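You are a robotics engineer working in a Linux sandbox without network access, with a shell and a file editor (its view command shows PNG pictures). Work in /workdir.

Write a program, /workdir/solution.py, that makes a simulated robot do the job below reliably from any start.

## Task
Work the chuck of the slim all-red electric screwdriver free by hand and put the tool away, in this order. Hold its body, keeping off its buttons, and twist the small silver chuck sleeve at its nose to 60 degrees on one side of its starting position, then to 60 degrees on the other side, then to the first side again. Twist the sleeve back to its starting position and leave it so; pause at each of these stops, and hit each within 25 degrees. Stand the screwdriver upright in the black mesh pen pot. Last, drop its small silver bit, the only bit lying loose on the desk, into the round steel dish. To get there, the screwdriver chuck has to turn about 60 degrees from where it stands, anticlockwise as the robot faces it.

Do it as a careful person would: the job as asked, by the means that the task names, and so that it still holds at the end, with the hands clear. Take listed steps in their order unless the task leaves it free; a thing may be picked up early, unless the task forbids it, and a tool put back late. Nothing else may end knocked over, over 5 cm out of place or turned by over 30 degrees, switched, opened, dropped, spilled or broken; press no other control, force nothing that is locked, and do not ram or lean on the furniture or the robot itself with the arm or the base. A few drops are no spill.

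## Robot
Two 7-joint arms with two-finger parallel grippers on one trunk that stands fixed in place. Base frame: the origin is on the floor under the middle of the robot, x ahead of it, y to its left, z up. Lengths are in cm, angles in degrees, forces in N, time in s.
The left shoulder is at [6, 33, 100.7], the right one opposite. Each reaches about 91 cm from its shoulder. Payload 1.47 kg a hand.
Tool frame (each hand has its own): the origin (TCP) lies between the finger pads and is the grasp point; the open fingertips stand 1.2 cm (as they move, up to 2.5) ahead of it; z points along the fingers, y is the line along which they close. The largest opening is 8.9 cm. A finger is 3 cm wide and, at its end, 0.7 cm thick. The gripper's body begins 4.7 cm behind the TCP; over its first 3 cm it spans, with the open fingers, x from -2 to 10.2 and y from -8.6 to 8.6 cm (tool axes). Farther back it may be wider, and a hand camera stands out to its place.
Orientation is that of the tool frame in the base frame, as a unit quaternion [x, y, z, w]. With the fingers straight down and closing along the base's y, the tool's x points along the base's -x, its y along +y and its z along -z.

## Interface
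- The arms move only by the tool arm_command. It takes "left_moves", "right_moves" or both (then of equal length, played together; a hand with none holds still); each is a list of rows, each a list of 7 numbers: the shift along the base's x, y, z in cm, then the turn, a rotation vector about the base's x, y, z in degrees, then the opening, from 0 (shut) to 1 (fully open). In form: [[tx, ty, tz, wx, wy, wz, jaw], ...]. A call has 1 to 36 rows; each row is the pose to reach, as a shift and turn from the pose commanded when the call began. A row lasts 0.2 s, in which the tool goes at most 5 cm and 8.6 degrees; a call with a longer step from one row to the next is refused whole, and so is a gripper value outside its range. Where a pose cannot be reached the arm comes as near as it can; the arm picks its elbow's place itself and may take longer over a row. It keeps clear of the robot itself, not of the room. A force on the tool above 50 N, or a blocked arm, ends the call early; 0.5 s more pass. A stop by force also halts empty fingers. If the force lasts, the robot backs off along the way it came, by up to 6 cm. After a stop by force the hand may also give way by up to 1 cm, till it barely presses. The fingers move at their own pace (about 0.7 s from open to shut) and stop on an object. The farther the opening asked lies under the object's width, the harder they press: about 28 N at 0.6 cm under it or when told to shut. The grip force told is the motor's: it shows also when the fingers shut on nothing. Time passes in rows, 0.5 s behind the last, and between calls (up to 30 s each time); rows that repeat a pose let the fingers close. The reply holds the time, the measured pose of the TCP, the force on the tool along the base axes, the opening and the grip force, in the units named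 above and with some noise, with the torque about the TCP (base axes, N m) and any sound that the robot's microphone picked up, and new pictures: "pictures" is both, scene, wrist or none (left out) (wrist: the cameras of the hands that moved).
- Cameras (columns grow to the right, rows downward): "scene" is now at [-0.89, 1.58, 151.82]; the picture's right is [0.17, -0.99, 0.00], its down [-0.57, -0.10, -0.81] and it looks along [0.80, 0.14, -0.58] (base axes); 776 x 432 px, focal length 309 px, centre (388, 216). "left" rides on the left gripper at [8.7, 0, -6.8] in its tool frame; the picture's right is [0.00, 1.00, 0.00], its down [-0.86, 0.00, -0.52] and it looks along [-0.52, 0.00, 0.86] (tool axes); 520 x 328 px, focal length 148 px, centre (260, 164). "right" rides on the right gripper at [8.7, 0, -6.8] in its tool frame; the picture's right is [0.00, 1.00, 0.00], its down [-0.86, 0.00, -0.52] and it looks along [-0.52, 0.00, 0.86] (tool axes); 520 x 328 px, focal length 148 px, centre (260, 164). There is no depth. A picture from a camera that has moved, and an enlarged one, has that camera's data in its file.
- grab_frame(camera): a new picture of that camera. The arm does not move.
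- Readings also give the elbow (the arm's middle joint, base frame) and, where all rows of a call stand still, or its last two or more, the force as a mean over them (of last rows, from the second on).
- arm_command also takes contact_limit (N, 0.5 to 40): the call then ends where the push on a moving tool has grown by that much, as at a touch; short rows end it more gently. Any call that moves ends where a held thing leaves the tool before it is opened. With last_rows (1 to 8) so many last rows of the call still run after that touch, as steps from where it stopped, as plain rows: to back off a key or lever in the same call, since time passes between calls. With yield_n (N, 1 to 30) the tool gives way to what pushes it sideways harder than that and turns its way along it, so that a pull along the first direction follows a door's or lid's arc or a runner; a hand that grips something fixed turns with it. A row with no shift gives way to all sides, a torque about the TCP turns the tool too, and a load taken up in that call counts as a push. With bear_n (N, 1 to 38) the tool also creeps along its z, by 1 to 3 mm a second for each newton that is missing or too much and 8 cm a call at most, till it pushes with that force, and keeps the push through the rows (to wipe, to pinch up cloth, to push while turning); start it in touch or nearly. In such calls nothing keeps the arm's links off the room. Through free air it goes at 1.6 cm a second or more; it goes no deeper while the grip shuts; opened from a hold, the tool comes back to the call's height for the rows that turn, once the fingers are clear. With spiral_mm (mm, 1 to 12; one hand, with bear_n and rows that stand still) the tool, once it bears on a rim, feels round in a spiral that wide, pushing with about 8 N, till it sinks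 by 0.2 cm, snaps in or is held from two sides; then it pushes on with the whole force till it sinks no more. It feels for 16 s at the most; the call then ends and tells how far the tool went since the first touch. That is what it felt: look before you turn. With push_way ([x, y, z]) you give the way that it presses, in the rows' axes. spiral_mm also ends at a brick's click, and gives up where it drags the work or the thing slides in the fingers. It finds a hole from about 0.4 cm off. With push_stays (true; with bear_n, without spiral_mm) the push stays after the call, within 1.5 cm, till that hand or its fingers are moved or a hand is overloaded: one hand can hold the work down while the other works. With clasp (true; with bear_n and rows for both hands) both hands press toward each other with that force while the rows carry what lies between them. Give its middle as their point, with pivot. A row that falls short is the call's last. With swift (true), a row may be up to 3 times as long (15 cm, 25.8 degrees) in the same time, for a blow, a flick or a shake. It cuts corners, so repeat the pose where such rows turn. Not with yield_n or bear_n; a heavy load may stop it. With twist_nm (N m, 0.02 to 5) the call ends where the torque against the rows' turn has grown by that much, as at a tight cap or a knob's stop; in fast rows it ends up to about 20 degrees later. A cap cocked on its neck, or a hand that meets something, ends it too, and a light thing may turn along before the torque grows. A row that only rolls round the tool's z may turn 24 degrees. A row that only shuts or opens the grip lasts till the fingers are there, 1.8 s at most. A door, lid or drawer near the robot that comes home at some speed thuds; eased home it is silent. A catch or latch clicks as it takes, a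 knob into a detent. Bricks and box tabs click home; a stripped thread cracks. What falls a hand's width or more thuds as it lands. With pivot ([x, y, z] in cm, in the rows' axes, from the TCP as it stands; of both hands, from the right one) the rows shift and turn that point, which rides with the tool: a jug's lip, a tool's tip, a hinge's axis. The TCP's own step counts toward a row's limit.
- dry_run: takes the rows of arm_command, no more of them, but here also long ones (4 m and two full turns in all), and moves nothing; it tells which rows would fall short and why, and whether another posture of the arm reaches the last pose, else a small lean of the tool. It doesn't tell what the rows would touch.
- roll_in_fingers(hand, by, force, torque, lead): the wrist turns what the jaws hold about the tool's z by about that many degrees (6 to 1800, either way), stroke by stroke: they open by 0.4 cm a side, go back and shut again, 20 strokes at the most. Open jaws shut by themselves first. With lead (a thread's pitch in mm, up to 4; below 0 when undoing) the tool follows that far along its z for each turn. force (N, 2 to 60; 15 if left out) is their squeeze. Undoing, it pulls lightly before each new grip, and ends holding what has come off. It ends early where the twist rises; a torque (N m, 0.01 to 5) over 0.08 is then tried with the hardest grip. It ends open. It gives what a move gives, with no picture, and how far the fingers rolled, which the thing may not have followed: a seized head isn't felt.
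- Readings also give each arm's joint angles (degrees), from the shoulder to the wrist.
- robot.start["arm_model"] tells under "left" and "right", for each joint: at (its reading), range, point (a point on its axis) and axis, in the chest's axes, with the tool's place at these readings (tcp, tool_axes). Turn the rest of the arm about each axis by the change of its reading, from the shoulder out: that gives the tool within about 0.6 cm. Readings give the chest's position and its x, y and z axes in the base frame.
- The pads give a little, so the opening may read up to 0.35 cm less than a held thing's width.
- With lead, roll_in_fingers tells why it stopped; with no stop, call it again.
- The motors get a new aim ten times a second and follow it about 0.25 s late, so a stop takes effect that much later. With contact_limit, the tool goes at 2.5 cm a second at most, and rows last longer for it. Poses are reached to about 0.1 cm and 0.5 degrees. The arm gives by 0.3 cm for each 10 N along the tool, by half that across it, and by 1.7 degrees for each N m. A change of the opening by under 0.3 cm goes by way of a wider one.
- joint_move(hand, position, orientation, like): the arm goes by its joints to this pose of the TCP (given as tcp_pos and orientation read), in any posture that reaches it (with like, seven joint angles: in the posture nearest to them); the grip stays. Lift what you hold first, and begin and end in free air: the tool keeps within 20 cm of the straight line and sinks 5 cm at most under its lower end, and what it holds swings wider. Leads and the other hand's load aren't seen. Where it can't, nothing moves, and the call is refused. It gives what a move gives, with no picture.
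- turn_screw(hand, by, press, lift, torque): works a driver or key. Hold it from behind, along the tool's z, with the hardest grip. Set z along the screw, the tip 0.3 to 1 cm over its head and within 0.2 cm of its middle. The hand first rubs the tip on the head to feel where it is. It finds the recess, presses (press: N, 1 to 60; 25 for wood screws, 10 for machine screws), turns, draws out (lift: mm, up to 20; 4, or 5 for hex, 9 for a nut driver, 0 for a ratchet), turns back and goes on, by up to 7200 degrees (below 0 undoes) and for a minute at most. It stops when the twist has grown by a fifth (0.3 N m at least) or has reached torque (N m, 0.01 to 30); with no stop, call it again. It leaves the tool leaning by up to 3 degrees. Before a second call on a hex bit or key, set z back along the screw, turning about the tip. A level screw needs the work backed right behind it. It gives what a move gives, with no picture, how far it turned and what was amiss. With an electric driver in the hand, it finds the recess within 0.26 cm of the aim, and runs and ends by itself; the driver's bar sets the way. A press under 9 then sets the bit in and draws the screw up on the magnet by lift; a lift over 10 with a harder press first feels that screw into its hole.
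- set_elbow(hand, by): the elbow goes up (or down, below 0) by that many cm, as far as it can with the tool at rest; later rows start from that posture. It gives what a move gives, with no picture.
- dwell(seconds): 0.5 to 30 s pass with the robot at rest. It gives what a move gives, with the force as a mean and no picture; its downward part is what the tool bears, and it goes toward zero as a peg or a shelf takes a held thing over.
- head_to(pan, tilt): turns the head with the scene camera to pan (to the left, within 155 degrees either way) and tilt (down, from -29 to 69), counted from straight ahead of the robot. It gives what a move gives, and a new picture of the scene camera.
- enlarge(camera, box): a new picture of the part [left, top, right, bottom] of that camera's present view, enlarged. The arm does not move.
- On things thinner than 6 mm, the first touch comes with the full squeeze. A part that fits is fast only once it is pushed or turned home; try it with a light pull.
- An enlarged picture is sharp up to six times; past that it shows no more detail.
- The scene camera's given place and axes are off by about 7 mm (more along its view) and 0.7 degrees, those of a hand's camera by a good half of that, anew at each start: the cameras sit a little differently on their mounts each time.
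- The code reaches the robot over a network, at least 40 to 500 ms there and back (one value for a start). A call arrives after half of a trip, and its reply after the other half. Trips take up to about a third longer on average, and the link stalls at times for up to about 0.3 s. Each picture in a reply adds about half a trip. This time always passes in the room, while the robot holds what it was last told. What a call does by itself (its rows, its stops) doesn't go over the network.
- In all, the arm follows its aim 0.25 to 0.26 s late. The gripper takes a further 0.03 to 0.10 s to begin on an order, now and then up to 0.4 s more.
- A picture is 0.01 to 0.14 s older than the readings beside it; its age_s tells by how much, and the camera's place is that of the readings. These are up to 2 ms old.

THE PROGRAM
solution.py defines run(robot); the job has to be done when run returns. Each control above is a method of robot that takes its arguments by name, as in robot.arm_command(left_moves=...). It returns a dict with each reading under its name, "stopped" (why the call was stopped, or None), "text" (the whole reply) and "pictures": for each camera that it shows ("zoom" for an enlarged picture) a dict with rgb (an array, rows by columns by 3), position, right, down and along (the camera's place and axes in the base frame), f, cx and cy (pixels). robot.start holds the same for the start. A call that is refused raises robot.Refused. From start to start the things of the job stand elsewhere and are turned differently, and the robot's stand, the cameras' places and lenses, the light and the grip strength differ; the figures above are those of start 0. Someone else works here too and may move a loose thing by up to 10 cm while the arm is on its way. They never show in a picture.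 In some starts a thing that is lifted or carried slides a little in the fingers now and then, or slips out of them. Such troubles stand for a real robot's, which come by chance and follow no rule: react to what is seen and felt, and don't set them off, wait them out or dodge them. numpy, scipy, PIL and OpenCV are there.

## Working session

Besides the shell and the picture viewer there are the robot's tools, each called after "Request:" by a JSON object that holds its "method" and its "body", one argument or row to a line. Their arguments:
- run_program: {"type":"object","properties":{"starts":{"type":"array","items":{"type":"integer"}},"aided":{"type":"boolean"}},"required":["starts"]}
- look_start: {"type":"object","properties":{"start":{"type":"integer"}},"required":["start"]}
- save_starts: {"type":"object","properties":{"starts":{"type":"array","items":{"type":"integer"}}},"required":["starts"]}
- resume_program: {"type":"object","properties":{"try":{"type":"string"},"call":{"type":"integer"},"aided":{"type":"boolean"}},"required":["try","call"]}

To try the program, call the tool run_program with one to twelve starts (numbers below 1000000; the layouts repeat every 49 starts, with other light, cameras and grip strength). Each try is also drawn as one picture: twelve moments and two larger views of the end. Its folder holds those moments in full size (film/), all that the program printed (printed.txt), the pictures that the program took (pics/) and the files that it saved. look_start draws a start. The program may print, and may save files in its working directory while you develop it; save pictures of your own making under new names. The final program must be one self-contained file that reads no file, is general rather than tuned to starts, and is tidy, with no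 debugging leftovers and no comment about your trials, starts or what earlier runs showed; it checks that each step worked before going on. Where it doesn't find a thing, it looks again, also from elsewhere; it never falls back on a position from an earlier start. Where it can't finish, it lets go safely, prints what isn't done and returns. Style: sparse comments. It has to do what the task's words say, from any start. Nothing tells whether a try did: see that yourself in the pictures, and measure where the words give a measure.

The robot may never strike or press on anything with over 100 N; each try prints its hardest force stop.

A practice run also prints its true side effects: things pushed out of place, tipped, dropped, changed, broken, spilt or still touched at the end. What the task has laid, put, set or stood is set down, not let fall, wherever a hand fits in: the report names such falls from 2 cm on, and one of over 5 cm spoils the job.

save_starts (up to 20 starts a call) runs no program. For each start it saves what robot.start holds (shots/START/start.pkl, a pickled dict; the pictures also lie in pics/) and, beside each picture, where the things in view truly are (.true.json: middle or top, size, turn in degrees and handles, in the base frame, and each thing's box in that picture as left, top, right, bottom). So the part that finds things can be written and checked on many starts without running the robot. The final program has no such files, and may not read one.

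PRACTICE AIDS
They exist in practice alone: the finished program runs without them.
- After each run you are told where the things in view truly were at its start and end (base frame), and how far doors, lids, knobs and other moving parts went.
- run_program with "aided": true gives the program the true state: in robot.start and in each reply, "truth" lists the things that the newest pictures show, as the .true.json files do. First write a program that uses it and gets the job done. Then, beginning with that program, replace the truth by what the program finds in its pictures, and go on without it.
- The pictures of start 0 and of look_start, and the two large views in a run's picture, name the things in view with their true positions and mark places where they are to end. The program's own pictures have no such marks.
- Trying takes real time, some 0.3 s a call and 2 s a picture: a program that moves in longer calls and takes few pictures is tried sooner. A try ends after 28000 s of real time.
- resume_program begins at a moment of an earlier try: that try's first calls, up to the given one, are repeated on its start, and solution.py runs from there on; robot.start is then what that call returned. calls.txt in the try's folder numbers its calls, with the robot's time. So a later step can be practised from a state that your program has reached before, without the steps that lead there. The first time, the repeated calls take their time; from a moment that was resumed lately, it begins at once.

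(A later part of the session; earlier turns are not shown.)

Request:
{"method": "resume_program", "body": {
  "try": "036_start131",
  "call": 197,
  "aided": true
}}

```text
start 131: the program ran to its end; ended at 281 s after 3 calls; force stops 0; side effects: screwdriver is still touched; chuck is still touched; picture: runs/039_start131/film.png
truly, at the start (base frame, cm): red electric screwdriver middle [55.6, 17.7, 75.9], turned 172.0 degrees; pen pot top [67.4, -3.2, 75.4], turned -74.0 degrees; dish top [63.6, 48.5, 76.4], turned 73.0 degrees; pen pot middle [67.4, -3.2, 79.9], turned -74.0 degrees; steel parts dish middle [63.6, 48.5, 77.1], turned 73.0 degrees; black adapter plug middle [79.5, -5.6, 75.4], turned -160.0 degrees; drive adapter cable middle [75.7, 43.3, 75.5]; marker pen middle [77.5, -21.0, 75.9], turned -84.0 degrees; keyboard space key middle [81.5, 39.3, 77.1], slid to -0.0 (shut 0.0, open 0.3); keyboard second alt key middle [81.5, 32.4, 77.1], slid to -0.0 (shut 0.0, open 0.3); keyboard alt key middle [81.6, 46.4, 77.1], slid to -0.0 (shut 0.0, open 0.3); keyboard fn key middle [81.5, 30.5, 77.1], slid to -0.0 (shut 0.0, open 0.3); keyboard sys key middle [81.6, 48.8, 77.1], slid to -0.0 (shut 0.0, open 0.3); keyboard control key middle [81.6, 51.2, 77.1], slid to -0.0 (shut 0.0, open 0.3)
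truly, at the end (base frame, cm): red electric screwdriver middle [60.0, 15.0, 84.2], turned -8.0 degrees; screwdriver chuck middle [60.0, 15.0, 92.9], turned to -60.0 degrees (shut 0.0, open 360.0); fitted cross bit middle [56.6, 20.0, 75.2], turned -90.0 degrees; dish top [63.6, 48.5, 76.4], turned 73.0 degrees; screwdriver loosen button middle [59.2, 15.5, 88.6], slid to -0.0 (shut 0.0, open 0.1); screwdriver tighten button middle [59.2, 15.5, 90.2], slid to -0.0 (shut 0.0, open 0.1); pen pot middle [67.4, -3.2, 79.9], turned -74.0 degrees; keyboard right arrow key middle [81.4, 22.9, 77.1], slid to -0.0 (shut 0.0, open 0.3); keyboard down arrow key middle [81.4, 24.8, 77.1], slid to -0.0 (shut 0.0, open 0.3); black wireless mouse middle [84.9, 13.2, 77.2], turned -86.0 degrees; keyboard page down key middle [83.3, 22.8, 77.2], slid to -0.0 (shut 0.0, open 0.3); small pocket drive middle [84.3, 19.4, 76.0], turned -76.0 degrees; keyboard left arrow key middle [81.4, 26.7, 77.1], slid to -0.0 (shut 0.0, open 0.3); keyboard up arrow key middle [83.3, 24.7, 77.2], slid to -0.0 (shut 0.0, open 0.3); keyboard second control key middle [81.4, 28.6, 77.1], slid to -0.0 (shut 0.0, open 0.3); mouse main button middle [87.4, 14.6, 78.7], slid to -0.0 (shut 0.0, open 0.1)
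truly, parts that move: keyboard space key slides from 0 (shut) to 3 (open) mm: -0 at the start, -0 to -0 on the way, -0 at the end; keyboard second alt key slides from 0 (shut) to 3 (open) mm: -0 at the start, -0 to -0 on the way, -0 at the end; keyboard alt key slides from 0 (shut) to 3 (open) mm: -0 at the start, -0 to -0 on the way, -0 at the end; keyboard fn key slides from 0 (shut) to 3 (open) mm: -0 at the start, -0 to -0 on the way, -0 at the end; keyboard sys key slides from 0 (shut) to 3 (open) mm: -0 at the start, -0 to -0 on the way, -0 at the end; keyboard control key slides from 0 (shut) to 3 (open) mm: -0 at the start, -0 to -0 on the way, -0 at the end; screwdriver chuck turns from 0 (shut) to 360 (open) degrees: 60 at the start, -60 to 60 on the way, -60 at the end; screwdriver tighten button slides from 0 (shut) to 1 (open) mm: -0 at the start, -0 to -0 on the way, -0 at the end
{'screwdriver chuck': -60.0, 'screwdriver loosen button': -0.0, 'screwdriver tighten button': -0.0}
```

Request:
{"method": "resume_program", "body": {
  "try": "036_start131",
  "call": 200,
  "aided": true
}}

```text
start 131: the program ran to its end; ended at 289 s after 3 calls; force stops 0; side effects: screwdriver is still touched; chuck is still touched; picture: runs/040_start131/film.png
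truly, at the start (base frame, cm): red electric screwdriver middle [55.6, 17.7, 75.9], turned 172.0 degrees; pen pot top [67.4, -3.2, 75.4], turned -74.0 degrees; dish top [63.6, 48.5, 76.4], turned 73.0 degrees; pen pot middle [67.4, -3.2, 79.9], turned -74.0 degrees; steel parts dish middle [63.6, 48.5, 77.1], turned 73.0 degrees; black adapter plug middle [79.5, -5.6, 75.4], turned -160.0 degrees; drive adapter cable middle [75.7, 43.3, 75.5]; marker pen middle [77.5, -21.0, 75.9], turned -84.0 degrees; keyboard space key middle [81.5, 39.3, 77.1], slid to -0.0 (shut 0.0, open 0.3); keyboard second alt key middle [81.5, 32.4, 77.1], slid to -0.0 (shut 0.0, open 0.3); keyboard alt key middle [81.6, 46.4, 77.1], slid to -0.0 (shut 0.0, open 0.3); keyboard fn key middle [81.5, 30.5, 77.1], slid to -0.0 (shut 0.0, open 0.3); keyboard sys key middle [81.6, 48.8, 77.1], slid to -0.0 (shut 0.0, open 0.3); keyboard control key middle [81.6, 51.2, 77.1], slid to -0.0 (shut 0.0, open 0.3)
truly, at the end (base frame, cm): red electric screwdriver middle [60.0, 15.0, 84.1], turned 25.0 degrees; screwdriver chuck middle [60.0, 15.0, 92.8], turned to 59.8 degrees (shut 0.0, open 360.0); fitted cross bit middle [56.6, 20.0, 75.2], turned -90.0 degrees; dish top [63.6, 48.5, 76.4], turned 73.0 degrees; screwdriver tighten button middle [59.2, 15.5, 90.1], slid to -0.0 (shut 0.0, open 0.1); pen pot middle [67.4, -3.2, 79.9], turned -74.0 degrees; keyboard right arrow key middle [81.4, 22.9, 77.1], slid to -0.0 (shut 0.0, open 0.3); keyboard down arrow key middle [81.4, 24.8, 77.1], slid to -0.0 (shut 0.0, open 0.3); black wireless mouse middle [84.9, 13.2, 77.2], turned -86.0 degrees; keyboard page down key middle [83.3, 22.8, 77.2], slid to -0.0 (shut 0.0, open 0.3); small pocket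 drive middle [84.3, 19.4, 76.0], turned -76.0 degrees; keyboard left arrow key middle [81.4, 26.7, 77.1], slid to -0.0 (shut 0.0, open 0.3); keyboard up arrow key middle [83.3, 24.7, 77.2], slid to -0.0 (shut 0.0, open 0.3); keyboard second control key middle [81.4, 28.6, 77.1], slid to -0.0 (shut 0.0, open 0.3); keyboard page up key middle [85.2, 22.8, 77.4], slid to -0.0 (shut 0.0, open 0.3); mouse main button middle [87.4, 14.6, 78.7], slid to -0.0 (shut 0.0, open 0.1)
truly, parts that move: keyboard space key slides from 0 (shut) to 3 (open) mm: -0 at the start, -0 to -0 on the way, -0 at the end; keyboard second alt key slides from 0 (shut) to 3 (open) mm: -0 at the start, -0 to -0 on the way, -0 at the end; keyboard alt key slides from 0 (shut) to 3 (open) mm: -0 at the start, -0 to -0 on the way, -0 at the end; keyboard fn key slides from 0 (shut) to 3 (open) mm: -0 at the start, -0 to -0 on the way, -0 at the end; keyboard sys key slides from 0 (shut) to 3 (open) mm: -0 at the start, -0 to -0 on the way, -0 at the end; keyboard control key slides from 0 (shut) to 3 (open) mm: -0 at the start, -0 to -0 on the way, -0 at the end; screwdriver chuck turns from 0 (shut) to 360 (open) degrees: 60 at the start, -60 to 60 on the way, 59.8 at the end; screwdriver tighten button slides from 0 (shut) to 1 (open) mm: -0 at the start, -0 to -0 on the way, -0 at the end
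{'screwdriver chuck': 59.8, 'screwdriver tighten button': -0.0}
```

Request:
{"method": "resume_program", "body": {
  "try": "036_start130",
  "call": 111,
  "aided": true
}}

```text
start 130: the program ran to its end; ended at 130 s after 3 calls; force stops 0; side effects: screwdriver is still touched; chuck is still touched; picture: runs/041_start130/film.png
truly, at the start (base frame, cm): red electric screwdriver middle [60.1, 11.5, 75.9], turned -169.0 degrees; pen pot top [60.7, -18.2, 75.4], turned -56.0 degrees; dish top [49.4, 44.8, 76.4], turned 33.0 degrees; steel parts dish middle [49.4, 44.8, 77.1], turned 33.0 degrees; pen pot middle [60.7, -18.2, 79.9], turned -56.0 degrees; drive adapter cable middle [70.7, 38.3, 75.5]; keyboard alt key middle [76.6, 41.4, 77.1], slid to -0.0 (shut 0.0, open 0.3); keyboard space key middle [76.5, 34.3, 77.1], slid to -0.0 (shut 0.0, open 0.3); keyboard shift key middle [78.5, 45.2, 77.2], slid to -0.0 (shut 0.0, open 0.3)
truly, at the end (base frame, cm): red electric screwdriver middle [55.0, 5.1, 84.2], turned 146.0 degrees; screwdriver chuck middle [55.0, 5.1, 92.9], turned to 55.0 degrees (shut 0.0, open 360.0); pen pot top [60.7, -18.2, 75.4], turned -56.0 degrees; fitted cross bit middle [51.6, 15.0, 75.2], turned -90.0 degrees; dish top [49.4, 44.8, 76.4], turned 33.0 degrees; pen pot middle [60.7, -18.2, 79.9], turned -56.0 degrees; black adapter plug middle [74.5, -10.6, 75.4], turned -160.0 degrees; keyboard right arrow key middle [76.4, 17.8, 77.1], slid to -0.0 (shut 0.0, open 0.3); black wireless mouse middle [79.9, 8.2, 77.2], turned -86.0 degrees; keyboard down arrow key middle [76.4, 19.7, 77.1], slid to -0.0 (shut 0.0, open 0.3); small pocket drive middle [79.3, 14.3, 76.0], turned -77.0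 degrees; keyboard page down key middle [78.3, 17.8, 77.2], slid to -0.0 (shut 0.0, open 0.3); mouse menu button middle [82.5, 7.2, 78.7], slid to -0.0 (shut 0.0, open 0.1); keyboard left arrow key middle [76.4, 21.6, 77.1], slid to -0.0 (shut 0.0, open 0.3); mouse main button middle [82.4, 9.6, 78.7], slid to -0.0 (shut 0.0, open 0.1); keyboard up arrow key middle [78.3, 19.7, 77.2], slid to -0.0 (shut 0.0, open 0.3)
truly, parts that move: keyboard alt key slides from 0 (shut) to 3 (open) mm: -0 at the start, -0 to -0 on the way, -0 at the end; keyboard space key slides from 0 (shut) to 3 (open) mm: -0 at the start, -0 to -0 on the way, -0 at the end; keyboard shift key slides from 0 (shut) to 3 (open) mm: -0 at the start, -0 to -0 on the way, -0 at the end; keyboard second shift key slides from 0 (shut) to 3 (open) mm: -0 at the start, -0 to -0 on the way, -0 at the end; keyboard caps key slides from 0 (shut) to 3 (open) mm: -0 at the start, -0 to -0 on the way, -0 at the end; keyboard enter key slides from 0 (shut) to 3 (open) mm: -0 at the start, -0 to -0 on the way, -0 at the end; mouse main button slides from 0 (shut) to 1 (open) mm: -0 at the start, -0 to -0 on the way, -0 at the end; keyboard backspace key slides from 0 (shut) to 3 (open) mm: -0 at the start, -0 to -0 on the way, -0 at the end
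{'screwdriver chuck': 55.0}
```

Request:
{"method": "resume_program", "body": {
  "try": "036_start130",
  "call": 114,
  "aided": true
}}

```text
start 130: the program ran to its end; ended at 138 s after 3 calls; force stops 0; side effects: screwdriver is still touched; chuck is still touched; chuck does not stay where it was left; picture: runs/042_start130/film.png
truly, at the start (base frame, cm): red electric screwdriver middle [60.1, 11.5, 75.9], turned -169.0 degrees; pen pot top [60.7, -18.2, 75.4], turned -56.0 degrees; dish top [49.4, 44.8, 76.4], turned 33.0 degrees; steel parts dish middle [49.4, 44.8, 77.1], turned 33.0 degrees; pen pot middle [60.7, -18.2, 79.9], turned -56.0 degrees; drive adapter cable middle [70.7, 38.3, 75.5]; keyboard alt key middle [76.6, 41.4, 77.1], slid to -0.0 (shut 0.0, open 0.3); keyboard space key middle [76.5, 34.3, 77.1], slid to -0.0 (shut 0.0, open 0.3); keyboard shift key middle [78.5, 45.2, 77.2], slid to -0.0 (shut 0.0, open 0.3)
truly, at the end (base frame, cm): red electric screwdriver middle [55.0, 5.1, 84.3], turned 169.0 degrees; screwdriver chuck middle [54.9, 5.1, 93.0], turned to -72.5 degrees (shut 0.0, open 360.0); pen pot top [60.7, -18.2, 75.4], turned -56.0 degrees; fitted cross bit middle [51.6, 15.0, 75.2], turned -90.0 degrees; dish top [49.4, 44.8, 76.4], turned 33.0 degrees; screwdriver tighten button middle [55.8, 4.9, 90.3], slid to -0.0 (shut 0.0, open 0.1); pen pot middle [60.7, -18.2, 79.9], turned -56.0 degrees; black adapter plug middle [74.5, -10.6, 75.4], turned -160.0 degrees; black wireless mouse middle [79.9, 8.2, 77.2], turned -86.0 degrees; small pocket drive middle [79.3, 14.3, 76.0], turned -77.0 degrees; keyboard backspace key middle [84.0, 20.6, 77.7], slid to -0.0 (shut 0.0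, open 0.3); black rubber bumper middle [82.0, -17.0, 75.3], turned -60.0 degrees; marker pen middle [72.5, -26.0, 75.9], turned -84.0 degrees; free grey cable end middle [87.7, -10.5, 75.3], turned 172.0 degrees; inner grey cable middle [90.4, 10.5, 75.8]; keyboard space key middle [76.5, 34.3, 77.1], slid to -0.0 (shut 0.0, open 0.3)
truly, parts that move: keyboard alt key slides from 0 (shut) to 3 (open) mm: -0 at the start, -0 to -0 on the way, -0 at the end; keyboard space key slides from 0 (shut) to 3 (open) mm: -0 at the start, -0 to -0 on the way, -0 at the end; keyboard shift key slides from 0 (shut) to 3 (open) mm: -0 at the start, -0 to -0 on the way, -0 at the end; screwdriver chuck turns from 0 (shut) to 360 (open) degrees: 55 at the start, -72.5 to 55 on the way, -72.5 at the end; keyboard right arrow key slides from 0 (shut) to 3 (open) mm: -0 at the start, -0 to -0 on the way, -0 at the end; keyboard down arrow key slides from 0 (shut) to 3 (open) mm: -0 at the start, -0 to -0 on the way, -0 at the end; keyboard page down key slides from 0 (shut) to 3 (open) mm: -0 at the start, -0 to -0 on the way, -0 at the end; mouse menu button slides from 0 (shut) to 1 (open) mm: -0 at the start, -0 to -0 on the way, -0 at the end
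{'screwdriver chuck': -72.5, 'screwdriver tighten button': -0.0}
```

Request:
{"method": "resume_program", "body": {
  "try": "036_start130",
  "call": 117,
  "aided": true
}}

```text
start 130: the program ran to its end; ended at 145 s after 3 calls; force stops 0; side effects: screwdriver is still touched; chuck is still touched; picture: runs/043_start130/film.png
truly, at the start (base frame, cm): red electric screwdriver middle [60.1, 11.5, 75.9], turned -169.0 degrees; pen pot top [60.7, -18.2, 75.4], turned -56.0 degrees; dish top [49.4, 44.8, 76.4], turned 33.0 degrees; steel parts dish middle [49.4, 44.8, 77.1], turned 33.0 degrees; pen pot middle [60.7, -18.2, 79.9], turned -56.0 degrees; drive adapter cable middle [70.7, 38.3, 75.5]; keyboard alt key middle [76.6, 41.4, 77.1], slid to -0.0 (shut 0.0, open 0.3); keyboard space key middle [76.5, 34.3, 77.1], slid to -0.0 (shut 0.0, open 0.3); keyboard shift key middle [78.5, 45.2, 77.2], slid to -0.0 (shut 0.0, open 0.3)
truly, at the end (base frame, cm): red electric screwdriver middle [55.0, 5.1, 84.2], turned 109.0 degrees; screwdriver chuck middle [55.0, 5.1, 92.9], turned to 45.2 degrees (shut 0.0, open 360.0); pen pot top [60.7, -18.2, 75.4], turned -56.0 degrees; fitted cross bit middle [51.6, 15.0, 75.2], turned -90.0 degrees; dish top [49.4, 44.8, 76.4], turned 33.0 degrees; pen pot middle [60.7, -18.2, 79.9], turned -56.0 degrees; black adapter plug middle [74.5, -10.6, 75.4], turned -160.0 degrees; keyboard right arrow key middle [76.4, 17.8, 77.1], slid to -0.0 (shut 0.0, open 0.3); black wireless mouse middle [79.9, 8.2, 77.2], turned -86.0 degrees; keyboard down arrow key middle [76.4, 19.7, 77.1], slid to -0.0 (shut 0.0, open 0.3); small pocket drive middle [79.3, 14.3, 76.0], turned -77.0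 degrees; keyboard page down key middle [78.3, 17.8, 77.2], slid to -0.0 (shut 0.0, open 0.3); mouse menu button middle [82.5, 7.2, 78.7], slid to -0.0 (shut 0.0, open 0.1); keyboard left arrow key middle [76.4, 21.6, 77.1], slid to -0.0 (shut 0.0, open 0.3); mouse main button middle [82.4, 9.6, 78.7], slid to -0.0 (shut 0.0, open 0.1); keyboard up arrow key middle [78.3, 19.7, 77.2], slid to -0.0 (shut 0.0, open 0.3)
truly, parts that move: keyboard alt key slides from 0 (shut) to 3 (open) mm: -0 at the start, -0 to -0 on the way, -0 at the end; keyboard space key slides from 0 (shut) to 3 (open) mm: -0 at the start, -0 to -0 on the way, -0 at the end; keyboard shift key slides from 0 (shut) to 3 (open) mm: -0 at the start, -0 to -0 on the way, -0 at the end; screwdriver chuck turns from 0 (shut) to 360 (open) degrees: 55 at the start, -72.5 to 55 on the way, 45.2 at the end; keyboard right arrow key slides from 0 (shut) to 3 (open) mm: -0 at the start, -0 to -0 on the way, -0 at the end; keyboard down arrow key slides from 0 (shut) to 3 (open) mm: -0 at the start, -0 to -0 on the way, -0 at the end; keyboard page down key slides from 0 (shut) to 3 (open) mm: -0 at the start, -0 to -0 on the way, -0 at the end; mouse menu button slides from 0 (shut) to 1 (open) mm: -0 at the start, -0 to -0 on the way, -0 at the end
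{'screwdriver chuck': 45.2}
```

Request:
{"method": "resume_program", "body": {
  "try": "036_start130",
  "call": 120,
  "aided": true
}}

```text
start 130: the program ran to its end; ended at 150 s after 3 calls; force stops 0; side effects: screwdriver is still touched; chuck is still touched; picture: runs/044_start130/film.png
truly, at the start (base frame, cm): red electric screwdriver middle [60.1, 11.5, 75.9], turned -169.0 degrees; pen pot top [60.7, -18.2, 75.4], turned -56.0 degrees; dish top [49.4, 44.8, 76.4], turned 33.0 degrees; steel parts dish middle [49.4, 44.8, 77.1], turned 33.0 degrees; pen pot middle [60.7, -18.2, 79.9], turned -56.0 degrees; drive adapter cable middle [70.7, 38.3, 75.5]; keyboard alt key middle [76.6, 41.4, 77.1], slid to -0.0 (shut 0.0, open 0.3); keyboard space key middle [76.5, 34.3, 77.1], slid to -0.0 (shut 0.0, open 0.3); keyboard shift key middle [78.5, 45.2, 77.2], slid to -0.0 (shut 0.0, open 0.3)
truly, at the end (base frame, cm): red electric screwdriver middle [55.0, 5.1, 84.2], turned 154.0 degrees; screwdriver chuck middle [55.0, 5.1, 93.0], turned to -15.3 degrees (shut 0.0, open 360.0); pen pot top [60.7, -18.2, 75.4], turned -56.0 degrees; fitted cross bit middle [51.6, 15.0, 75.2], turned -90.0 degrees; dish top [49.4, 44.8, 76.4], turned 33.0 degrees; pen pot middle [60.7, -18.2, 79.9], turned -56.0 degrees; black adapter plug middle [74.5, -10.6, 75.4], turned -160.0 degrees; keyboard right arrow key middle [76.4, 17.8, 77.1], slid to -0.0 (shut 0.0, open 0.3); black wireless mouse middle [79.9, 8.2, 77.2], turned -86.0 degrees; keyboard down arrow key middle [76.4, 19.7, 77.1], slid to -0.0 (shut 0.0, open 0.3); small pocket drive middle [79.3, 14.3, 76.0], turned -77.0 degrees; keyboard page down key middle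 [78.3, 17.8, 77.2], slid to -0.0 (shut 0.0, open 0.3); mouse menu button middle [82.5, 7.2, 78.7], slid to -0.0 (shut 0.0, open 0.1); keyboard left arrow key middle [76.4, 21.6, 77.1], slid to -0.0 (shut 0.0, open 0.3); mouse main button middle [82.4, 9.6, 78.7], slid to -0.0 (shut 0.0, open 0.1); keyboard up arrow key middle [78.3, 19.7, 77.2], slid to -0.0 (shut 0.0, open 0.3)
truly, parts that move: keyboard alt key slides from 0 (shut) to 3 (open) mm: -0 at the start, -0 to -0 on the way, -0 at the end; keyboard space key slides from 0 (shut) to 3 (open) mm: -0 at the start, -0 to -0 on the way, -0 at the end; keyboard shift key slides from 0 (shut) to 3 (open) mm: -0 at the start, -0 to -0 on the way, -0 at the end; screwdriver chuck turns from 0 (shut) to 360 (open) degrees: 45.2 at the start, -15.3 to 45.2 on the way, -15.3 at the end; keyboard right arrow key slides from 0 (shut) to 3 (open) mm: -0 at the start, -0 to -0 on the way, -0 at the end; keyboard down arrow key slides from 0 (shut) to 3 (open) mm: -0 at the start, -0 to -0 on the way, -0 at the end; keyboard page down key slides from 0 (shut) to 3 (open) mm: -0 at the start, -0 to -0 on the way, -0 at the end; mouse menu button slides from 0 (shut) to 1 (open) mm: -0 at the start, -0 to -0 on the way, -0 at the end
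{'screwdriver chuck': -15.3}
```

Request:
{"method": "resume_program", "body": {
  "try": "036_start123",
  "call": 76,
  "aided": true
}}

```text
start 123: the program ran to its end; ended at 86 s after 3 calls; force stops 0; side effects: screwdriver is still touched; chuck is still touched; picture: runs/045_start123/film.png
truly, at the start (base frame, cm): red electric screwdriver middle [45.0, 1.0, 75.9], turned 107.0 degrees; pen pot top [54.8, -19.6, 75.4], turned -68.0 degrees; dish top [58.7, 47.9, 76.4], turned 145.0 degrees; pen pot middle [54.8, -19.6, 79.9], turned -68.0 degrees; steel parts dish middle [58.7, 47.9, 77.1], turned 145.0 degrees; black adapter plug middle [74.5, -10.6, 75.4], turned -160.0 degrees; drive adapter cable middle [70.7, 38.3, 75.5]; marker pen middle [72.5, -26.0, 75.9], turned -84.0 degrees; keyboard alt key middle [76.6, 41.4, 77.1], slid to -0.0 (shut 0.0, open 0.3); keyboard space key middle [76.5, 34.3, 77.1], slid to -0.0 (shut 0.0, open 0.3); keyboard sys key middle [76.6, 43.8, 77.1], slid to -0.0 (shut 0.0, open 0.3); keyboard control key middle [76.6, 46.2, 77.1], slid to -0.0 (shut 0.0, open 0.3); keyboard second alt key middle [76.5, 27.4, 77.1], slid to -0.0 (shut 0.0, open 0.3); keyboard shift key middle [78.5, 45.2, 77.2], slid to -0.0 (shut 0.0, open 0.3)
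truly, at the end (base frame, cm): red electric screwdriver middle [59.9, 0.0, 84.3], turned 144.0 degrees; screwdriver chuck middle [59.9, 0.0, 93.0], turned to 59.8 degrees (shut 0.0, open 360.0); pen pot top [54.8, -19.6, 75.4], turned -68.0 degrees; dish top [58.7, 47.9, 76.4], turned 145.0 degrees; screwdriver tighten button middle [59.1, -0.4, 90.2], slid to -0.0 (shut 0.0, open 0.1); black adapter plug middle [74.5, -10.6, 75.4], turned -160.0 degrees; pen pot middle [54.8, -19.6, 79.9], turned -68.0 degrees; black wireless mouse middle [79.9, 8.2, 77.2], turned -86.0 degrees; mouse menu button middle [82.5, 7.2, 78.7], slid to -0.0 (shut 0.0, open 0.1); small pocket drive middle [79.3, 14.3, 76.0], turned -77.0 degrees; mouse main button middle [82.4, 9.6, 78.7], slid to -0.0 (shut 0.0, open 0.1); mouse wheel middle [82.7, 8.4, 78.3], turned to 0.0 degrees (shut 0.0, open 360.0); desk switch button middle [86.4, 13.8, 76.7], slid to -0.0 (shut 0.0, open 0.1); square desk switch middle [86.4, 13.8, 76.2], turned -85.0 degrees; marker pen middle [72.5, -26.0, 75.9], turned -84.0 degrees; free grey cable end middle [87.7, -10.5, 75.3], turned 172.0 degrees
truly, parts that move: keyboard alt key slides from 0 (shut) to 3 (open) mm: -0 at the start, -0 to -0 on the way, -0 at the end; keyboard space key slides from 0 (shut) to 3 (open) mm: -0 at the start, -0 to -0 on the way, -0 at the end; keyboard sys key slides from 0 (shut) to 3 (open) mm: -0 at the start, -0 to -0 on the way, -0 at the end; keyboard control key slides from 0 (shut) to 3 (open) mm: -0 at the start, -0 to -0 on the way, -0 at the end; keyboard second alt key slides from 0 (shut) to 3 (open) mm: -0 at the start, -0 to -0 on the way, -0 at the end; keyboard shift key slides from 0 (shut) to 3 (open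) mm: -0 at the start, -0 to -0 on the way, -0 at the end; keyboard right arrow key slides from 0 (shut) to 3 (open) mm: -0 at the start, -0 to -0 on the way, -0 at the end; keyboard second shift key slides from 0 (shut) to 3 (open) mm: -0 at the start, -0 to -0 on the way, -0 at the end
{'screwdriver tighten button': -0.0, 'screwdriver chuck': 59.8}
```

Request:
{"method": "resume_program", "body": {
  "try": "036_start123",
  "call": 79,
  "aided": true
}}

```text
start 123: the program ran to its end; ended at 93 s after 3 calls; force stops 0; side effects: screwdriver is still touched; chuck is still touched; picture: runs/046_start123/film.png
truly, at the start (base frame, cm): red electric screwdriver middle [45.0, 1.0, 75.9], turned 107.0 degrees; pen pot top [54.8, -19.6, 75.4], turned -68.0 degrees; dish top [58.7, 47.9, 76.4], turned 145.0 degrees; pen pot middle [54.8, -19.6, 79.9], turned -68.0 degrees; steel parts dish middle [58.7, 47.9, 77.1], turned 145.0 degrees; black adapter plug middle [74.5, -10.6, 75.4], turned -160.0 degrees; drive adapter cable middle [70.7, 38.3, 75.5]; marker pen middle [72.5, -26.0, 75.9], turned -84.0 degrees; keyboard alt key middle [76.6, 41.4, 77.1], slid to -0.0 (shut 0.0, open 0.3); keyboard space key middle [76.5, 34.3, 77.1], slid to -0.0 (shut 0.0, open 0.3); keyboard sys key middle [76.6, 43.8, 77.1], slid to -0.0 (shut 0.0, open 0.3); keyboard control key middle [76.6, 46.2, 77.1], slid to -0.0 (shut 0.0, open 0.3); keyboard second alt key middle [76.5, 27.4, 77.1], slid to -0.0 (shut 0.0, open 0.3); keyboard shift key middle [78.5, 45.2, 77.2], slid to -0.0 (shut 0.0, open 0.3)
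truly, at the end (base frame, cm): red electric screwdriver middle [60.0, 0.0, 84.2], turned 163.0 degrees; screwdriver chuck middle [59.9, 0.0, 92.9], turned to -60.0 degrees (shut 0.0, open 360.0); pen pot top [54.8, -19.6, 75.4], turned -68.0 degrees; dish top [58.7, 47.9, 76.4], turned 145.0 degrees; screwdriver tighten button middle [59.1, -0.5, 90.2], slid to -0.0 (shut 0.0, open 0.1); black adapter plug middle [74.5, -10.6, 75.4], turned -160.0 degrees; pen pot middle [54.8, -19.6, 79.9], turned -68.0 degrees; black wireless mouse middle [79.9, 8.2, 77.2], turned -86.0 degrees; mouse menu button middle [82.5, 7.2, 78.7], slid to -0.0 (shut 0.0, open 0.1); keyboard right arrow key middle [76.4, 17.8, 77.1], slid to -0.0 (shut 0.0, open 0.3); small pocket drive middle [79.3, 14.3, 76.0], turned -77.0 degrees; mouse main button middle [82.4, 9.6, 78.7], slid to -0.0 (shut 0.0, open 0.1); mouse wheel middle [82.7, 8.4, 78.3], turned to 0.0 degrees (shut 0.0, open 360.0); keyboard down arrow key middle [76.4, 19.7, 77.1], slid to -0.0 (shut 0.0, open 0.3); keyboard page down key middle [78.3, 17.8, 77.2], slid to -0.0 (shut 0.0, open 0.3); keyboard up arrow key middle [78.3, 19.7, 77.2], slid to -0.0 (shut 0.0, open 0.3)
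truly, parts that move: keyboard alt key slides from 0 (shut) to 3 (open) mm: -0 at the start, -0 to -0 on the way, -0 at the end; keyboard space key slides from 0 (shut) to 3 (open) mm: -0 at the start, -0 to -0 on the way, -0 at the end; keyboard sys key slides from 0 (shut) to 3 (open) mm: -0 at the start, -0 to -0 on the way, -0 at the end; keyboard control key slides from 0 (shut) to 3 (open) mm: -0 at the start, -0 to -0 on the way, -0 at the end; keyboard second alt key slides from 0 (shut) to 3 (open) mm: -0 at the start, -0 to -0 on the way, -0 at the end; keyboard shift key slides from 0 (shut) to 3 (open) mm: -0 at the start, -0 to -0 on the way, -0 at the end; screwdriver chuck turns from 0 (shut) to 360 (open) degrees: 59.8 at the start, -60.1 to 59.8 on the way, -60 at the end; screwdriver tighten button slides from 0 (shut) to 1 (open) mm: -0 at the start, -0 to -0 on the way, -0 at the end
{'screwdriver chuck': -60.0, 'screwdriver tighten button': -0.0}
```

Request:
{"method": "resume_program", "body": {
  "try": "036_start123",
  "call": 82,
  "aided": true
}}

```text
start 123: the program ran to its end; ended at 101 s after 3 calls; force stops 0; side effects: screwdriver is still touched; chuck is still touched; picture: runs/047_start123/film.png
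truly, at the start (base frame, cm): red electric screwdriver middle [45.0, 1.0, 75.9], turned 107.0 degrees; pen pot top [54.8, -19.6, 75.4], turned -68.0 degrees; dish top [58.7, 47.9, 76.4], turned 145.0 degrees; pen pot middle [54.8, -19.6, 79.9], turned -68.0 degrees; steel parts dish middle [58.7, 47.9, 77.1], turned 145.0 degrees; black adapter plug middle [74.5, -10.6, 75.4], turned -160.0 degrees; drive adapter cable middle [70.7, 38.3, 75.5]; marker pen middle [72.5, -26.0, 75.9], turned -84.0 degrees; keyboard alt key middle [76.6, 41.4, 77.1], slid to -0.0 (shut 0.0, open 0.3); keyboard space key middle [76.5, 34.3, 77.1], slid to -0.0 (shut 0.0, open 0.3); keyboard sys key middle [76.6, 43.8, 77.1], slid to -0.0 (shut 0.0, open 0.3); keyboard control key middle [76.6, 46.2, 77.1], slid to -0.0 (shut 0.0, open 0.3); keyboard second alt key middle [76.5, 27.4, 77.1], slid to -0.0 (shut 0.0, open 0.3); keyboard shift key middle [78.5, 45.2, 77.2], slid to -0.0 (shut 0.0, open 0.3)
truly, at the end (base frame, cm): red electric screwdriver middle [59.9, 0.0, 84.2], turned 163.0 degrees; screwdriver chuck middle [59.8, 0.0, 93.0], turned to 60.2 degrees (shut 0.0, open 360.0); pen pot top [54.8, -19.6, 75.4], turned -68.0 degrees; dish top [58.7, 47.9, 76.4], turned 145.0 degrees; screwdriver tighten button middle [59.1, -0.5, 90.2], slid to -0.0 (shut 0.0, open 0.1); black adapter plug middle [74.5, -10.6, 75.4], turned -160.0 degrees; pen pot middle [54.8, -19.6, 79.9], turned -68.0 degrees; black wireless mouse middle [79.9, 8.2, 77.2], turned -86.0 degrees; mouse menu button middle [82.5, 7.2, 78.7], slid to -0.0 (shut 0.0, open 0.1); small pocket drive middle [79.3, 14.3, 76.0], turned -77.0 degrees; mouse main button middle [82.4, 9.6, 78.7], slid to -0.0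 (shut 0.0, open 0.1); mouse wheel middle [82.7, 8.4, 78.3], turned to 0.0 degrees (shut 0.0, open 360.0); desk switch button middle [86.4, 13.8, 76.7], slid to -0.0 (shut 0.0, open 0.1); square desk switch middle [86.4, 13.8, 76.2], turned -85.0 degrees; marker pen middle [72.5, -26.0, 75.9], turned -84.0 degrees; free grey cable end middle [87.7, -10.5, 75.3], turned 172.0 degrees
truly, parts that move: keyboard alt key slides from 0 (shut) to 3 (open) mm: -0 at the start, -0 to -0 on the way, -0 at the end; keyboard space key slides from 0 (shut) to 3 (open) mm: -0 at the start, -0 to -0 on the way, -0 at the end; keyboard sys key slides from 0 (shut) to 3 (open) mm: -0 at the start, -0 to -0 on the way, -0 at the end; keyboard control key slides from 0 (shut) to 3 (open) mm: -0 at the start, -0 to -0 on the way, -0 at the end; keyboard second alt key slides from 0 (shut) to 3 (open) mm: -0 at the start, -0 to -0 on the way, -0 at the end; keyboard shift key slides from 0 (shut) to 3 (open) mm: -0 at the start, -0 to -0 on the way, -0 at the end; screwdriver chuck turns from 0 (shut) to 360 (open) degrees: 59.8 at the start, -60.1 to 60.2 on the way, 60.2 at the end; screwdriver tighten button slides from 0 (shut) to 1 (open) mm: -0 at the start, -0 to -0 on the way, -0 at the end
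{'screwdriver chuck': 60.2, 'screwdriver tighten button': -0.0}
```

Request:
{"method": "resume_program", "body": {
  "try": "036_start123",
  "call": 85,
  "aided": true
}}

```text
start 123: the program ran to its end; ended at 106 s after 3 calls; force stops 0; side effects: screwdriver is still touched; chuck is still touched; picture: runs/048_start123/film.png
truly, at the start (base frame, cm): red electric screwdriver middle [45.0, 1.0, 75.9], turned 107.0 degrees; pen pot top [54.8, -19.6, 75.4], turned -68.0 degrees; dish top [58.7, 47.9, 76.4], turned 145.0 degrees; pen pot middle [54.8, -19.6, 79.9], turned -68.0 degrees; steel parts dish middle [58.7, 47.9, 77.1], turned 145.0 degrees; black adapter plug middle [74.5, -10.6, 75.4], turned -160.0 degrees; drive adapter cable middle [70.7, 38.3, 75.5]; marker pen middle [72.5, -26.0, 75.9], turned -84.0 degrees; keyboard alt key middle [76.6, 41.4, 77.1], slid to -0.0 (shut 0.0, open 0.3); keyboard space key middle [76.5, 34.3, 77.1], slid to -0.0 (shut 0.0, open 0.3); keyboard sys key middle [76.6, 43.8, 77.1], slid to -0.0 (shut 0.0, open 0.3); keyboard control key middle [76.6, 46.2, 77.1], slid to -0.0 (shut 0.0, open 0.3); keyboard second alt key middle [76.5, 27.4, 77.1], slid to -0.0 (shut 0.0, open 0.3); keyboard shift key middle [78.5, 45.2, 77.2], slid to -0.0 (shut 0.0, open 0.3)
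truly, at the end (base frame, cm): red electric screwdriver middle [59.9, 0.0, 84.2], turned 175.0 degrees; screwdriver chuck middle [59.9, 0.0, 92.9], turned to -0.3 degrees (shut 0.0, open 360.0); pen pot top [54.8, -19.6, 75.4], turned -68.0 degrees; dish top [58.7, 47.9, 76.4], turned 145.0 degrees; screwdriver tighten button middle [59.1, -0.5, 90.2], slid to -0.0 (shut 0.0, open 0.1); black adapter plug middle [74.5, -10.6, 75.4], turned -160.0 degrees; pen pot middle [54.8, -19.6, 79.9], turned -68.0 degrees; black wireless mouse middle [79.9, 8.2, 77.2], turned -86.0 degrees; mouse menu button middle [82.5, 7.2, 78.7], slid to -0.0 (shut 0.0, open 0.1); small pocket drive middle [79.3, 14.3, 76.0], turned -77.0 degrees; mouse main button middle [82.4, 9.6, 78.7], slid to -0.0 (shut 0.0, open 0.1); square desk switch middle [86.4, 13.8, 76.2], turned -85.0 degrees; black rubber bumper middle [82.0, -17.0, 75.3], turned -60.0 degrees; marker pen middle [72.5, -26.0, 75.9], turned -84.0 degrees; free grey cable end middle [87.7, -10.5, 75.3], turned 172.0 degrees; black rubber bumper middle [83.2, -19.2, 75.3], turned 10.0 degrees
truly, parts that move: keyboard alt key slides from 0 (shut) to 3 (open) mm: -0 at the start, -0 to -0 on the way, -0 at the end; keyboard space key slides from 0 (shut) to 3 (open) mm: -0 at the start, -0 to -0 on the way, -0 at the end; keyboard sys key slides from 0 (shut) to 3 (open) mm: -0 at the start, -0 to -0 on the way, -0 at the end; keyboard control key slides from 0 (shut) to 3 (open) mm: -0 at the start, -0 to -0 on the way, -0 at the end; keyboard second alt key slides from 0 (shut) to 3 (open) mm: -0 at the start, -0 to -0 on the way, -0 at the end; keyboard shift key slides from 0 (shut) to 3 (open) mm: -0 at the start, -0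 to -0 on the way, -0 at the end; screwdriver chuck turns from 0 (shut) to 360 (open) degrees: 60.2 at the start, -0.3 to 60.2 on the way, -0.3 at the end; screwdriver tighten button slides from 0 (shut) to 1 (open) mm: -0 at the start, -0 to -0 on the way, -0 at the end
{'screwdriver chuck': -0.3, 'screwdriver tighten button': -0.0}
```

Request:
{"method": "resume_program", "body": {
  "try": "035_start114",
  "call": 78,
  "aided": true
}}

```text
start 114: the program ran to its end; ended at 92 s after 3 calls; force stops 0; side effects: screwdriver is still touched; chuck is still touched; picture: runs/049_start114/film.png
truly, at the start (base frame, cm): red electric screwdriver middle [48.3, -7.8, 75.9], turned 142.0 degrees; pen pot top [64.0, -24.1, 75.4], turned 153.0 degrees; dish top [55.5, 33.3, 76.4], turned -20.0 degrees; steel parts dish middle [55.5, 33.3, 77.1], turned -20.0 degrees; drive adapter cable middle [70.7, 33.3, 75.5]; pen pot middle [64.0, -24.1, 79.9], turned 153.0 degrees; keyboard space key middle [76.5, 29.3, 77.1], slid to -0.0 (shut 0.0, open 0.3); keyboard second shift key middle [78.3, 17.4, 77.2], slid to -0.0 (shut 0.0, open 0.3); keyboard enter key middle [80.2, 15.9, 77.4], slid to -0.0 (shut 0.0, open 0.3)
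truly, at the end (base frame, cm): red electric screwdriver middle [55.1, -5.0, 84.3], turned 138.0 degrees; screwdriver chuck middle [55.0, -4.9, 93.0], turned to 60.2 degrees (shut 0.0, open 360.0); pen pot top [64.0, -24.1, 75.4], turned 153.0 degrees; fitted cross bit middle [51.6, 10.0, 75.2], turned -90.0 degrees; dish top [55.5, 33.3, 76.4], turned -20.0 degrees; screwdriver tighten button middle [55.0, -5.9, 90.3], slid to -0.0 (shut 0.0, open 0.1); pen pot middle [64.0, -24.1, 79.9], turned 153.0 degrees; black adapter plug middle [74.5, -15.6, 75.4], turned -160.0 degrees; black wireless mouse middle [79.9, 3.2, 77.2], turned -86.0 degrees; keyboard right arrow key middle [76.4, 12.9, 77.1], slid to -0.0 (shut 0.0, open 0.3); mouse menu button middle [82.5, 2.2, 78.7], slid to -0.0 (shut 0.0, open 0.1); small pocket drive middle [79.3, 9.4, 76.0], turned -76.0 degrees; mouse main button middle [82.4, 4.6, 78.7], slid to -0.0 (shut 0.0, open 0.1); keyboard down arrow key middle [76.4, 14.8, 77.1], slid to -0.0 (shut 0.0, open 0.3); keyboard page down key middle [78.3, 12.8, 77.2], slid to -0.0 (shut 0.0, open 0.3); keyboard left arrow key middle [76.4, 16.7, 77.1], slid to -0.0 (shut 0.0, open 0.3)
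truly, parts that move: keyboard space key slides from 0 (shut) to 3 (open) mm: -0 at the start, -0 to -0 on the way, -0 at the end; keyboard second shift key slides from 0 (shut) to 3 (open) mm: -0 at the start, -0 to -0 on the way, -0 at the end; keyboard enter key slides from 0 (shut) to 3 (open) mm: -0 at the start, -0 to -0 on the way, -0 at the end; keyboard backspace key slides from 0 (shut) to 3 (open) mm: -0 at the start, -0 to -0 on the way, -0 at the end; screwdriver tighten button slides from 0 (shut) to 1 (open) mm: -0 at the start, -0 to -0 on the way, -0 at the end; keyboard right arrow key slides from 0 (shut) to 3 (open) mm: -0 at the start, -0 to -0 on the way, -0 at the end; keyboard down arrow key slides from 0 (shut) to 3 (open) mm: -0 at the start, -0 to -0 on the way, -0 at the end; keyboard left arrow key slides from 0 (shut) to 3 (open) mm: -0 at the start, -0 to -0 on the way, -0 at the end
{'screwdriver tighten button': -0.0, 'screwdriver chuck': 60.2}
```

Request:
{"method": "resume_program", "body": {
  "try": "035_start114",
  "call": 81,
  "aided": true
}}

```text
start 114: the program ran to its end; ended at 100 s after 3 calls; force stops 0; side effects: screwdriver is still touched; chuck is still touched; picture: runs/050_start114/film.png
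truly, at the start (base frame, cm): red electric screwdriver middle [48.3, -7.8, 75.9], turned 142.0 degrees; pen pot top [64.0, -24.1, 75.4], turned 153.0 degrees; dish top [55.5, 33.3, 76.4], turned -20.0 degrees; steel parts dish middle [55.5, 33.3, 77.1], turned -20.0 degrees; drive adapter cable middle [70.7, 33.3, 75.5]; pen pot middle [64.0, -24.1, 79.9], turned 153.0 degrees; keyboard space key middle [76.5, 29.3, 77.1], slid to -0.0 (shut 0.0, open 0.3); keyboard second shift key middle [78.3, 17.4, 77.2], slid to -0.0 (shut 0.0, open 0.3); keyboard enter key middle [80.2, 15.9, 77.4], slid to -0.0 (shut 0.0, open 0.3)
truly, at the end (base frame, cm): red electric screwdriver middle [55.1, -5.0, 84.2], turned -177.0 degrees; screwdriver chuck middle [55.0, -5.0, 92.9], turned to -59.9 degrees (shut 0.0, open 360.0); pen pot top [64.0, -24.1, 75.4], turned 153.0 degrees; fitted cross bit middle [51.6, 10.0, 75.2], turned -90.0 degrees; dish top [55.5, 33.3, 76.4], turned -20.0 degrees; screwdriver tighten button middle [55.0, -5.9, 90.2], slid to -0.0 (shut 0.0, open 0.1); pen pot middle [64.0, -24.1, 79.9], turned 153.0 degrees; black adapter plug middle [74.5, -15.6, 75.4], turned -160.0 degrees; black wireless mouse middle [79.9, 3.2, 77.2], turned -86.0 degrees; keyboard right arrow key middle [76.4, 12.9, 77.1], slid to -0.0 (shut 0.0, open 0.3); small pocket drive middle [79.3, 9.4, 76.0], turned -76.0 degrees; keyboard down arrow key middle [76.4, 14.8, 77.1], slid to -0.0 (shut 0.0, open 0.3); keyboard left arrow key middle [76.4, 16.7, 77.1], slid to -0.0 (shut 0.0, open 0.3); marker pen middle [72.5, -31.0, 75.9], turned -84.0 degrees; keyboard second control key middle [76.4, 18.6, 77.1], slid to -0.0 (shut 0.0, open 0.3); keyboard enter key middle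 [80.2, 15.9, 77.4], slid to -0.0 (shut 0.0, open 0.3)
truly, parts that move: keyboard space key slides from 0 (shut) to 3 (open) mm: -0 at the start, -0 to -0 on the way, -0 at the end; keyboard second shift key slides from 0 (shut) to 3 (open) mm: -0 at the start, -0 to -0 on the way, -0 at the end; keyboard enter key slides from 0 (shut) to 3 (open) mm: -0 at the start, -0 to -0 on the way, -0 at the end; screwdriver chuck turns from 0 (shut) to 360 (open) degrees: 60.2 at the start, -59.9 to 60.2 on the way, -59.9 at the end; screwdriver tighten button slides from 0 (shut) to 1 (open) mm: -0 at the start, -0 to -0 on the way, -0 at the end; keyboard right arrow key slides from 0 (shut) to 3 (open) mm: -0 at the start, -0 to -0 on the way, -0 at the end; mouse menu button slides from 0 (shut) to 1 (open) mm: -0 at the start, -0 to -0 on the way, -0 at the end; mouse main button slides from 0 (shut) to 1 (open) mm: -0 at the start, -0 to -0 on the way, -0 at the end
{'screwdriver chuck': -59.9, 'screwdriver tighten button': -0.0}
```

Request:
{"method": "resume_program", "body": {
  "try": "035_start114",
  "call": 84,
  "aided": true
}}

```text
start 114: the program ran to its end; ended at 107 s after 3 calls; force stops 0; side effects: screwdriver is still touched; chuck is still touched; picture: runs/051_start114/film.png
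truly, at the start (base frame, cm): red electric screwdriver middle [48.3, -7.8, 75.9], turned 142.0 degrees; pen pot top [64.0, -24.1, 75.4], turned 153.0 degrees; dish top [55.5, 33.3, 76.4], turned -20.0 degrees; steel parts dish middle [55.5, 33.3, 77.1], turned -20.0 degrees; drive adapter cable middle [70.7, 33.3, 75.5]; pen pot middle [64.0, -24.1, 79.9], turned 153.0 degrees; keyboard space key middle [76.5, 29.3, 77.1], slid to -0.0 (shut 0.0, open 0.3); keyboard second shift key middle [78.3, 17.4, 77.2], slid to -0.0 (shut 0.0, open 0.3); keyboard enter key middle [80.2, 15.9, 77.4], slid to -0.0 (shut 0.0, open 0.3)
truly, at the end (base frame, cm): red electric screwdriver middle [55.0, -5.0, 84.2], turned 158.0 degrees; screwdriver chuck middle [55.0, -4.9, 92.9], turned to 59.6 degrees (shut 0.0, open 360.0); pen pot top [64.0, -24.1, 75.4], turned 153.0 degrees; fitted cross bit middle [51.6, 10.0, 75.2], turned -90.0 degrees; dish top [55.5, 33.3, 76.4], turned -20.0 degrees; screwdriver tighten button middle [55.0, -5.9, 90.2], slid to -0.0 (shut 0.0, open 0.1); pen pot middle [64.0, -24.1, 79.9], turned 153.0 degrees; black adapter plug middle [74.5, -15.6, 75.4], turned -160.0 degrees; black wireless mouse middle [79.9, 3.2, 77.2], turned -86.0 degrees; keyboard right arrow key middle [76.4, 12.9, 77.1], slid to -0.0 (shut 0.0, open 0.3); mouse menu button middle [82.5, 2.2, 78.7], slid to -0.0 (shut 0.0, open 0.1); small pocket drive middle [79.3, 9.4, 76.0], turned -76.0 degrees; mouse main button middle [82.4, 4.6, 78.7], slid to -0.0 (shut 0.0, open 0.1); keyboard down arrow key middle [76.4, 14.8, 77.1], slid to -0.0 (shut 0.0, open 0.3); keyboard page down key middle [78.3, 12.8, 77.2], slid to -0.0 (shut 0.0, open 0.3); keyboard left arrow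 key middle [76.4, 16.7, 77.1], slid to -0.0 (shut 0.0, open 0.3)
truly, parts that move: keyboard space key slides from 0 (shut) to 3 (open) mm: -0 at the start, -0 to -0 on the way, -0 at the end; keyboard second shift key slides from 0 (shut) to 3 (open) mm: -0 at the start, -0 to -0 on the way, -0 at the end; keyboard enter key slides from 0 (shut) to 3 (open) mm: -0 at the start, -0 to -0 on the way, -0 at the end; screwdriver chuck turns from 0 (shut) to 360 (open) degrees: 60.2 at the start, -59.9 to 60.2 on the way, 59.6 at the end; screwdriver tighten button slides from 0 (shut) to 1 (open) mm: -0 at the start, -0 to -0 on the way, -0 at the end; keyboard right arrow key slides from 0 (shut) to 3 (open) mm: -0 at the start, -0 to -0 on the way, -0 at the end; mouse menu button slides from 0 (shut) to 1 (open) mm: -0 at the start, -0 to -0 on the way, -0 at the end; mouse main button slides from 0 (shut) to 1 (open) mm: -0 at the start, -0 to -0 on the way, -0 at the end
{'screwdriver chuck': 59.7, 'screwdriver tighten button': -0.0}
```

Request:
{"method": "resume_program", "body": {
  "try": "035_start114",
  "call": 87,
  "aided": true
}}

```text
start 114: the program ran to its end; ended at 113 s after 3 calls; force stops 0; side effects: screwdriver is still touched; chuck is still touched; picture: runs/052_start114/film.png
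truly, at the start (base frame, cm): red electric screwdriver middle [48.3, -7.8, 75.9], turned 142.0 degrees; pen pot top [64.0, -24.1, 75.4], turned 153.0 degrees; dish top [55.5, 33.3, 76.4], turned -20.0 degrees; steel parts dish middle [55.5, 33.3, 77.1], turned -20.0 degrees; drive adapter cable middle [70.7, 33.3, 75.5]; pen pot middle [64.0, -24.1, 79.9], turned 153.0 degrees; keyboard space key middle [76.5, 29.3, 77.1], slid to -0.0 (shut 0.0, open 0.3); keyboard second shift key middle [78.3, 17.4, 77.2], slid to -0.0 (shut 0.0, open 0.3); keyboard enter key middle [80.2, 15.9, 77.4], slid to -0.0 (shut 0.0, open 0.3)
truly, at the end (base frame, cm): red electric screwdriver middle [55.0, -5.0, 84.2], turned 156.0 degrees; screwdriver chuck middle [55.0, -4.9, 92.9], turned to -0.2 degrees (shut 0.0, open 360.0); pen pot top [64.0, -24.1, 75.4], turned 153.0 degrees; fitted cross bit middle [51.6, 10.0, 75.2], turned -90.0 degrees; dish top [55.5, 33.3, 76.4], turned -20.0 degrees; screwdriver tighten button middle [55.0, -5.9, 90.2], slid to -0.0 (shut 0.0, open 0.1); pen pot middle [64.0, -24.1, 79.9], turned 153.0 degrees; black adapter plug middle [74.5, -15.6, 75.4], turned -160.0 degrees; black wireless mouse middle [79.9, 3.2, 77.2], turned -86.0 degrees; keyboard right arrow key middle [76.4, 12.9, 77.1], slid to -0.0 (shut 0.0, open 0.3); small pocket drive middle [79.3, 9.4, 76.0], turned -76.0 degrees; keyboard down arrow key middle [76.4, 14.8, 77.1], slid to -0.0 (shut 0.0, open 0.3); keyboard left arrow key middle [76.4, 16.7, 77.1], slid to -0.0 (shut 0.0, open 0.3); marker pen middle [72.5, -31.0, 75.9], turned -84.0 degrees; keyboard second control key middle [76.4, 18.6, 77.1], slid to -0.0 (shut 0.0, open 0.3); black rubber bumper middle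 [82.0, -22.0, 75.3], turned -60.0 degrees
truly, parts that move: keyboard space key slides from 0 (shut) to 3 (open) mm: -0 at the start, -0 to -0 on the way, -0 at the end; keyboard second shift key slides from 0 (shut) to 3 (open) mm: -0 at the start, -0 to -0 on the way, -0 at the end; keyboard enter key slides from 0 (shut) to 3 (open) mm: -0 at the start, -0 to -0 on the way, -0 at the end; screwdriver chuck turns from 0 (shut) to 360 (open) degrees: 59.7 at the start, -0.3 to 59.7 on the way, -0.2 at the end; screwdriver tighten button slides from 0 (shut) to 1 (open) mm: -0 at the start, -0 to -0 on the way, -0 at the end; keyboard right arrow key slides from 0 (shut) to 3 (open) mm: -0 at the start, -0 to -0 on the way, -0 at the end; mouse menu button slides from 0 (shut) to 1 (open) mm: -0 at the start, -0 to -0 on the way, -0 at the end; mouse main button slides from 0 (shut) to 1 (open) mm: -0 at the start, -0 to -0 on the way, -0 at the end
{'screwdriver chuck': -0.2, 'screwdriver tighten button': -0.0}
```

```bash
cd /workdir; cp final_v1.py solution.py; cmp solution.py runs/036_start131/solution.py && echo restored
```

```text
restored
```

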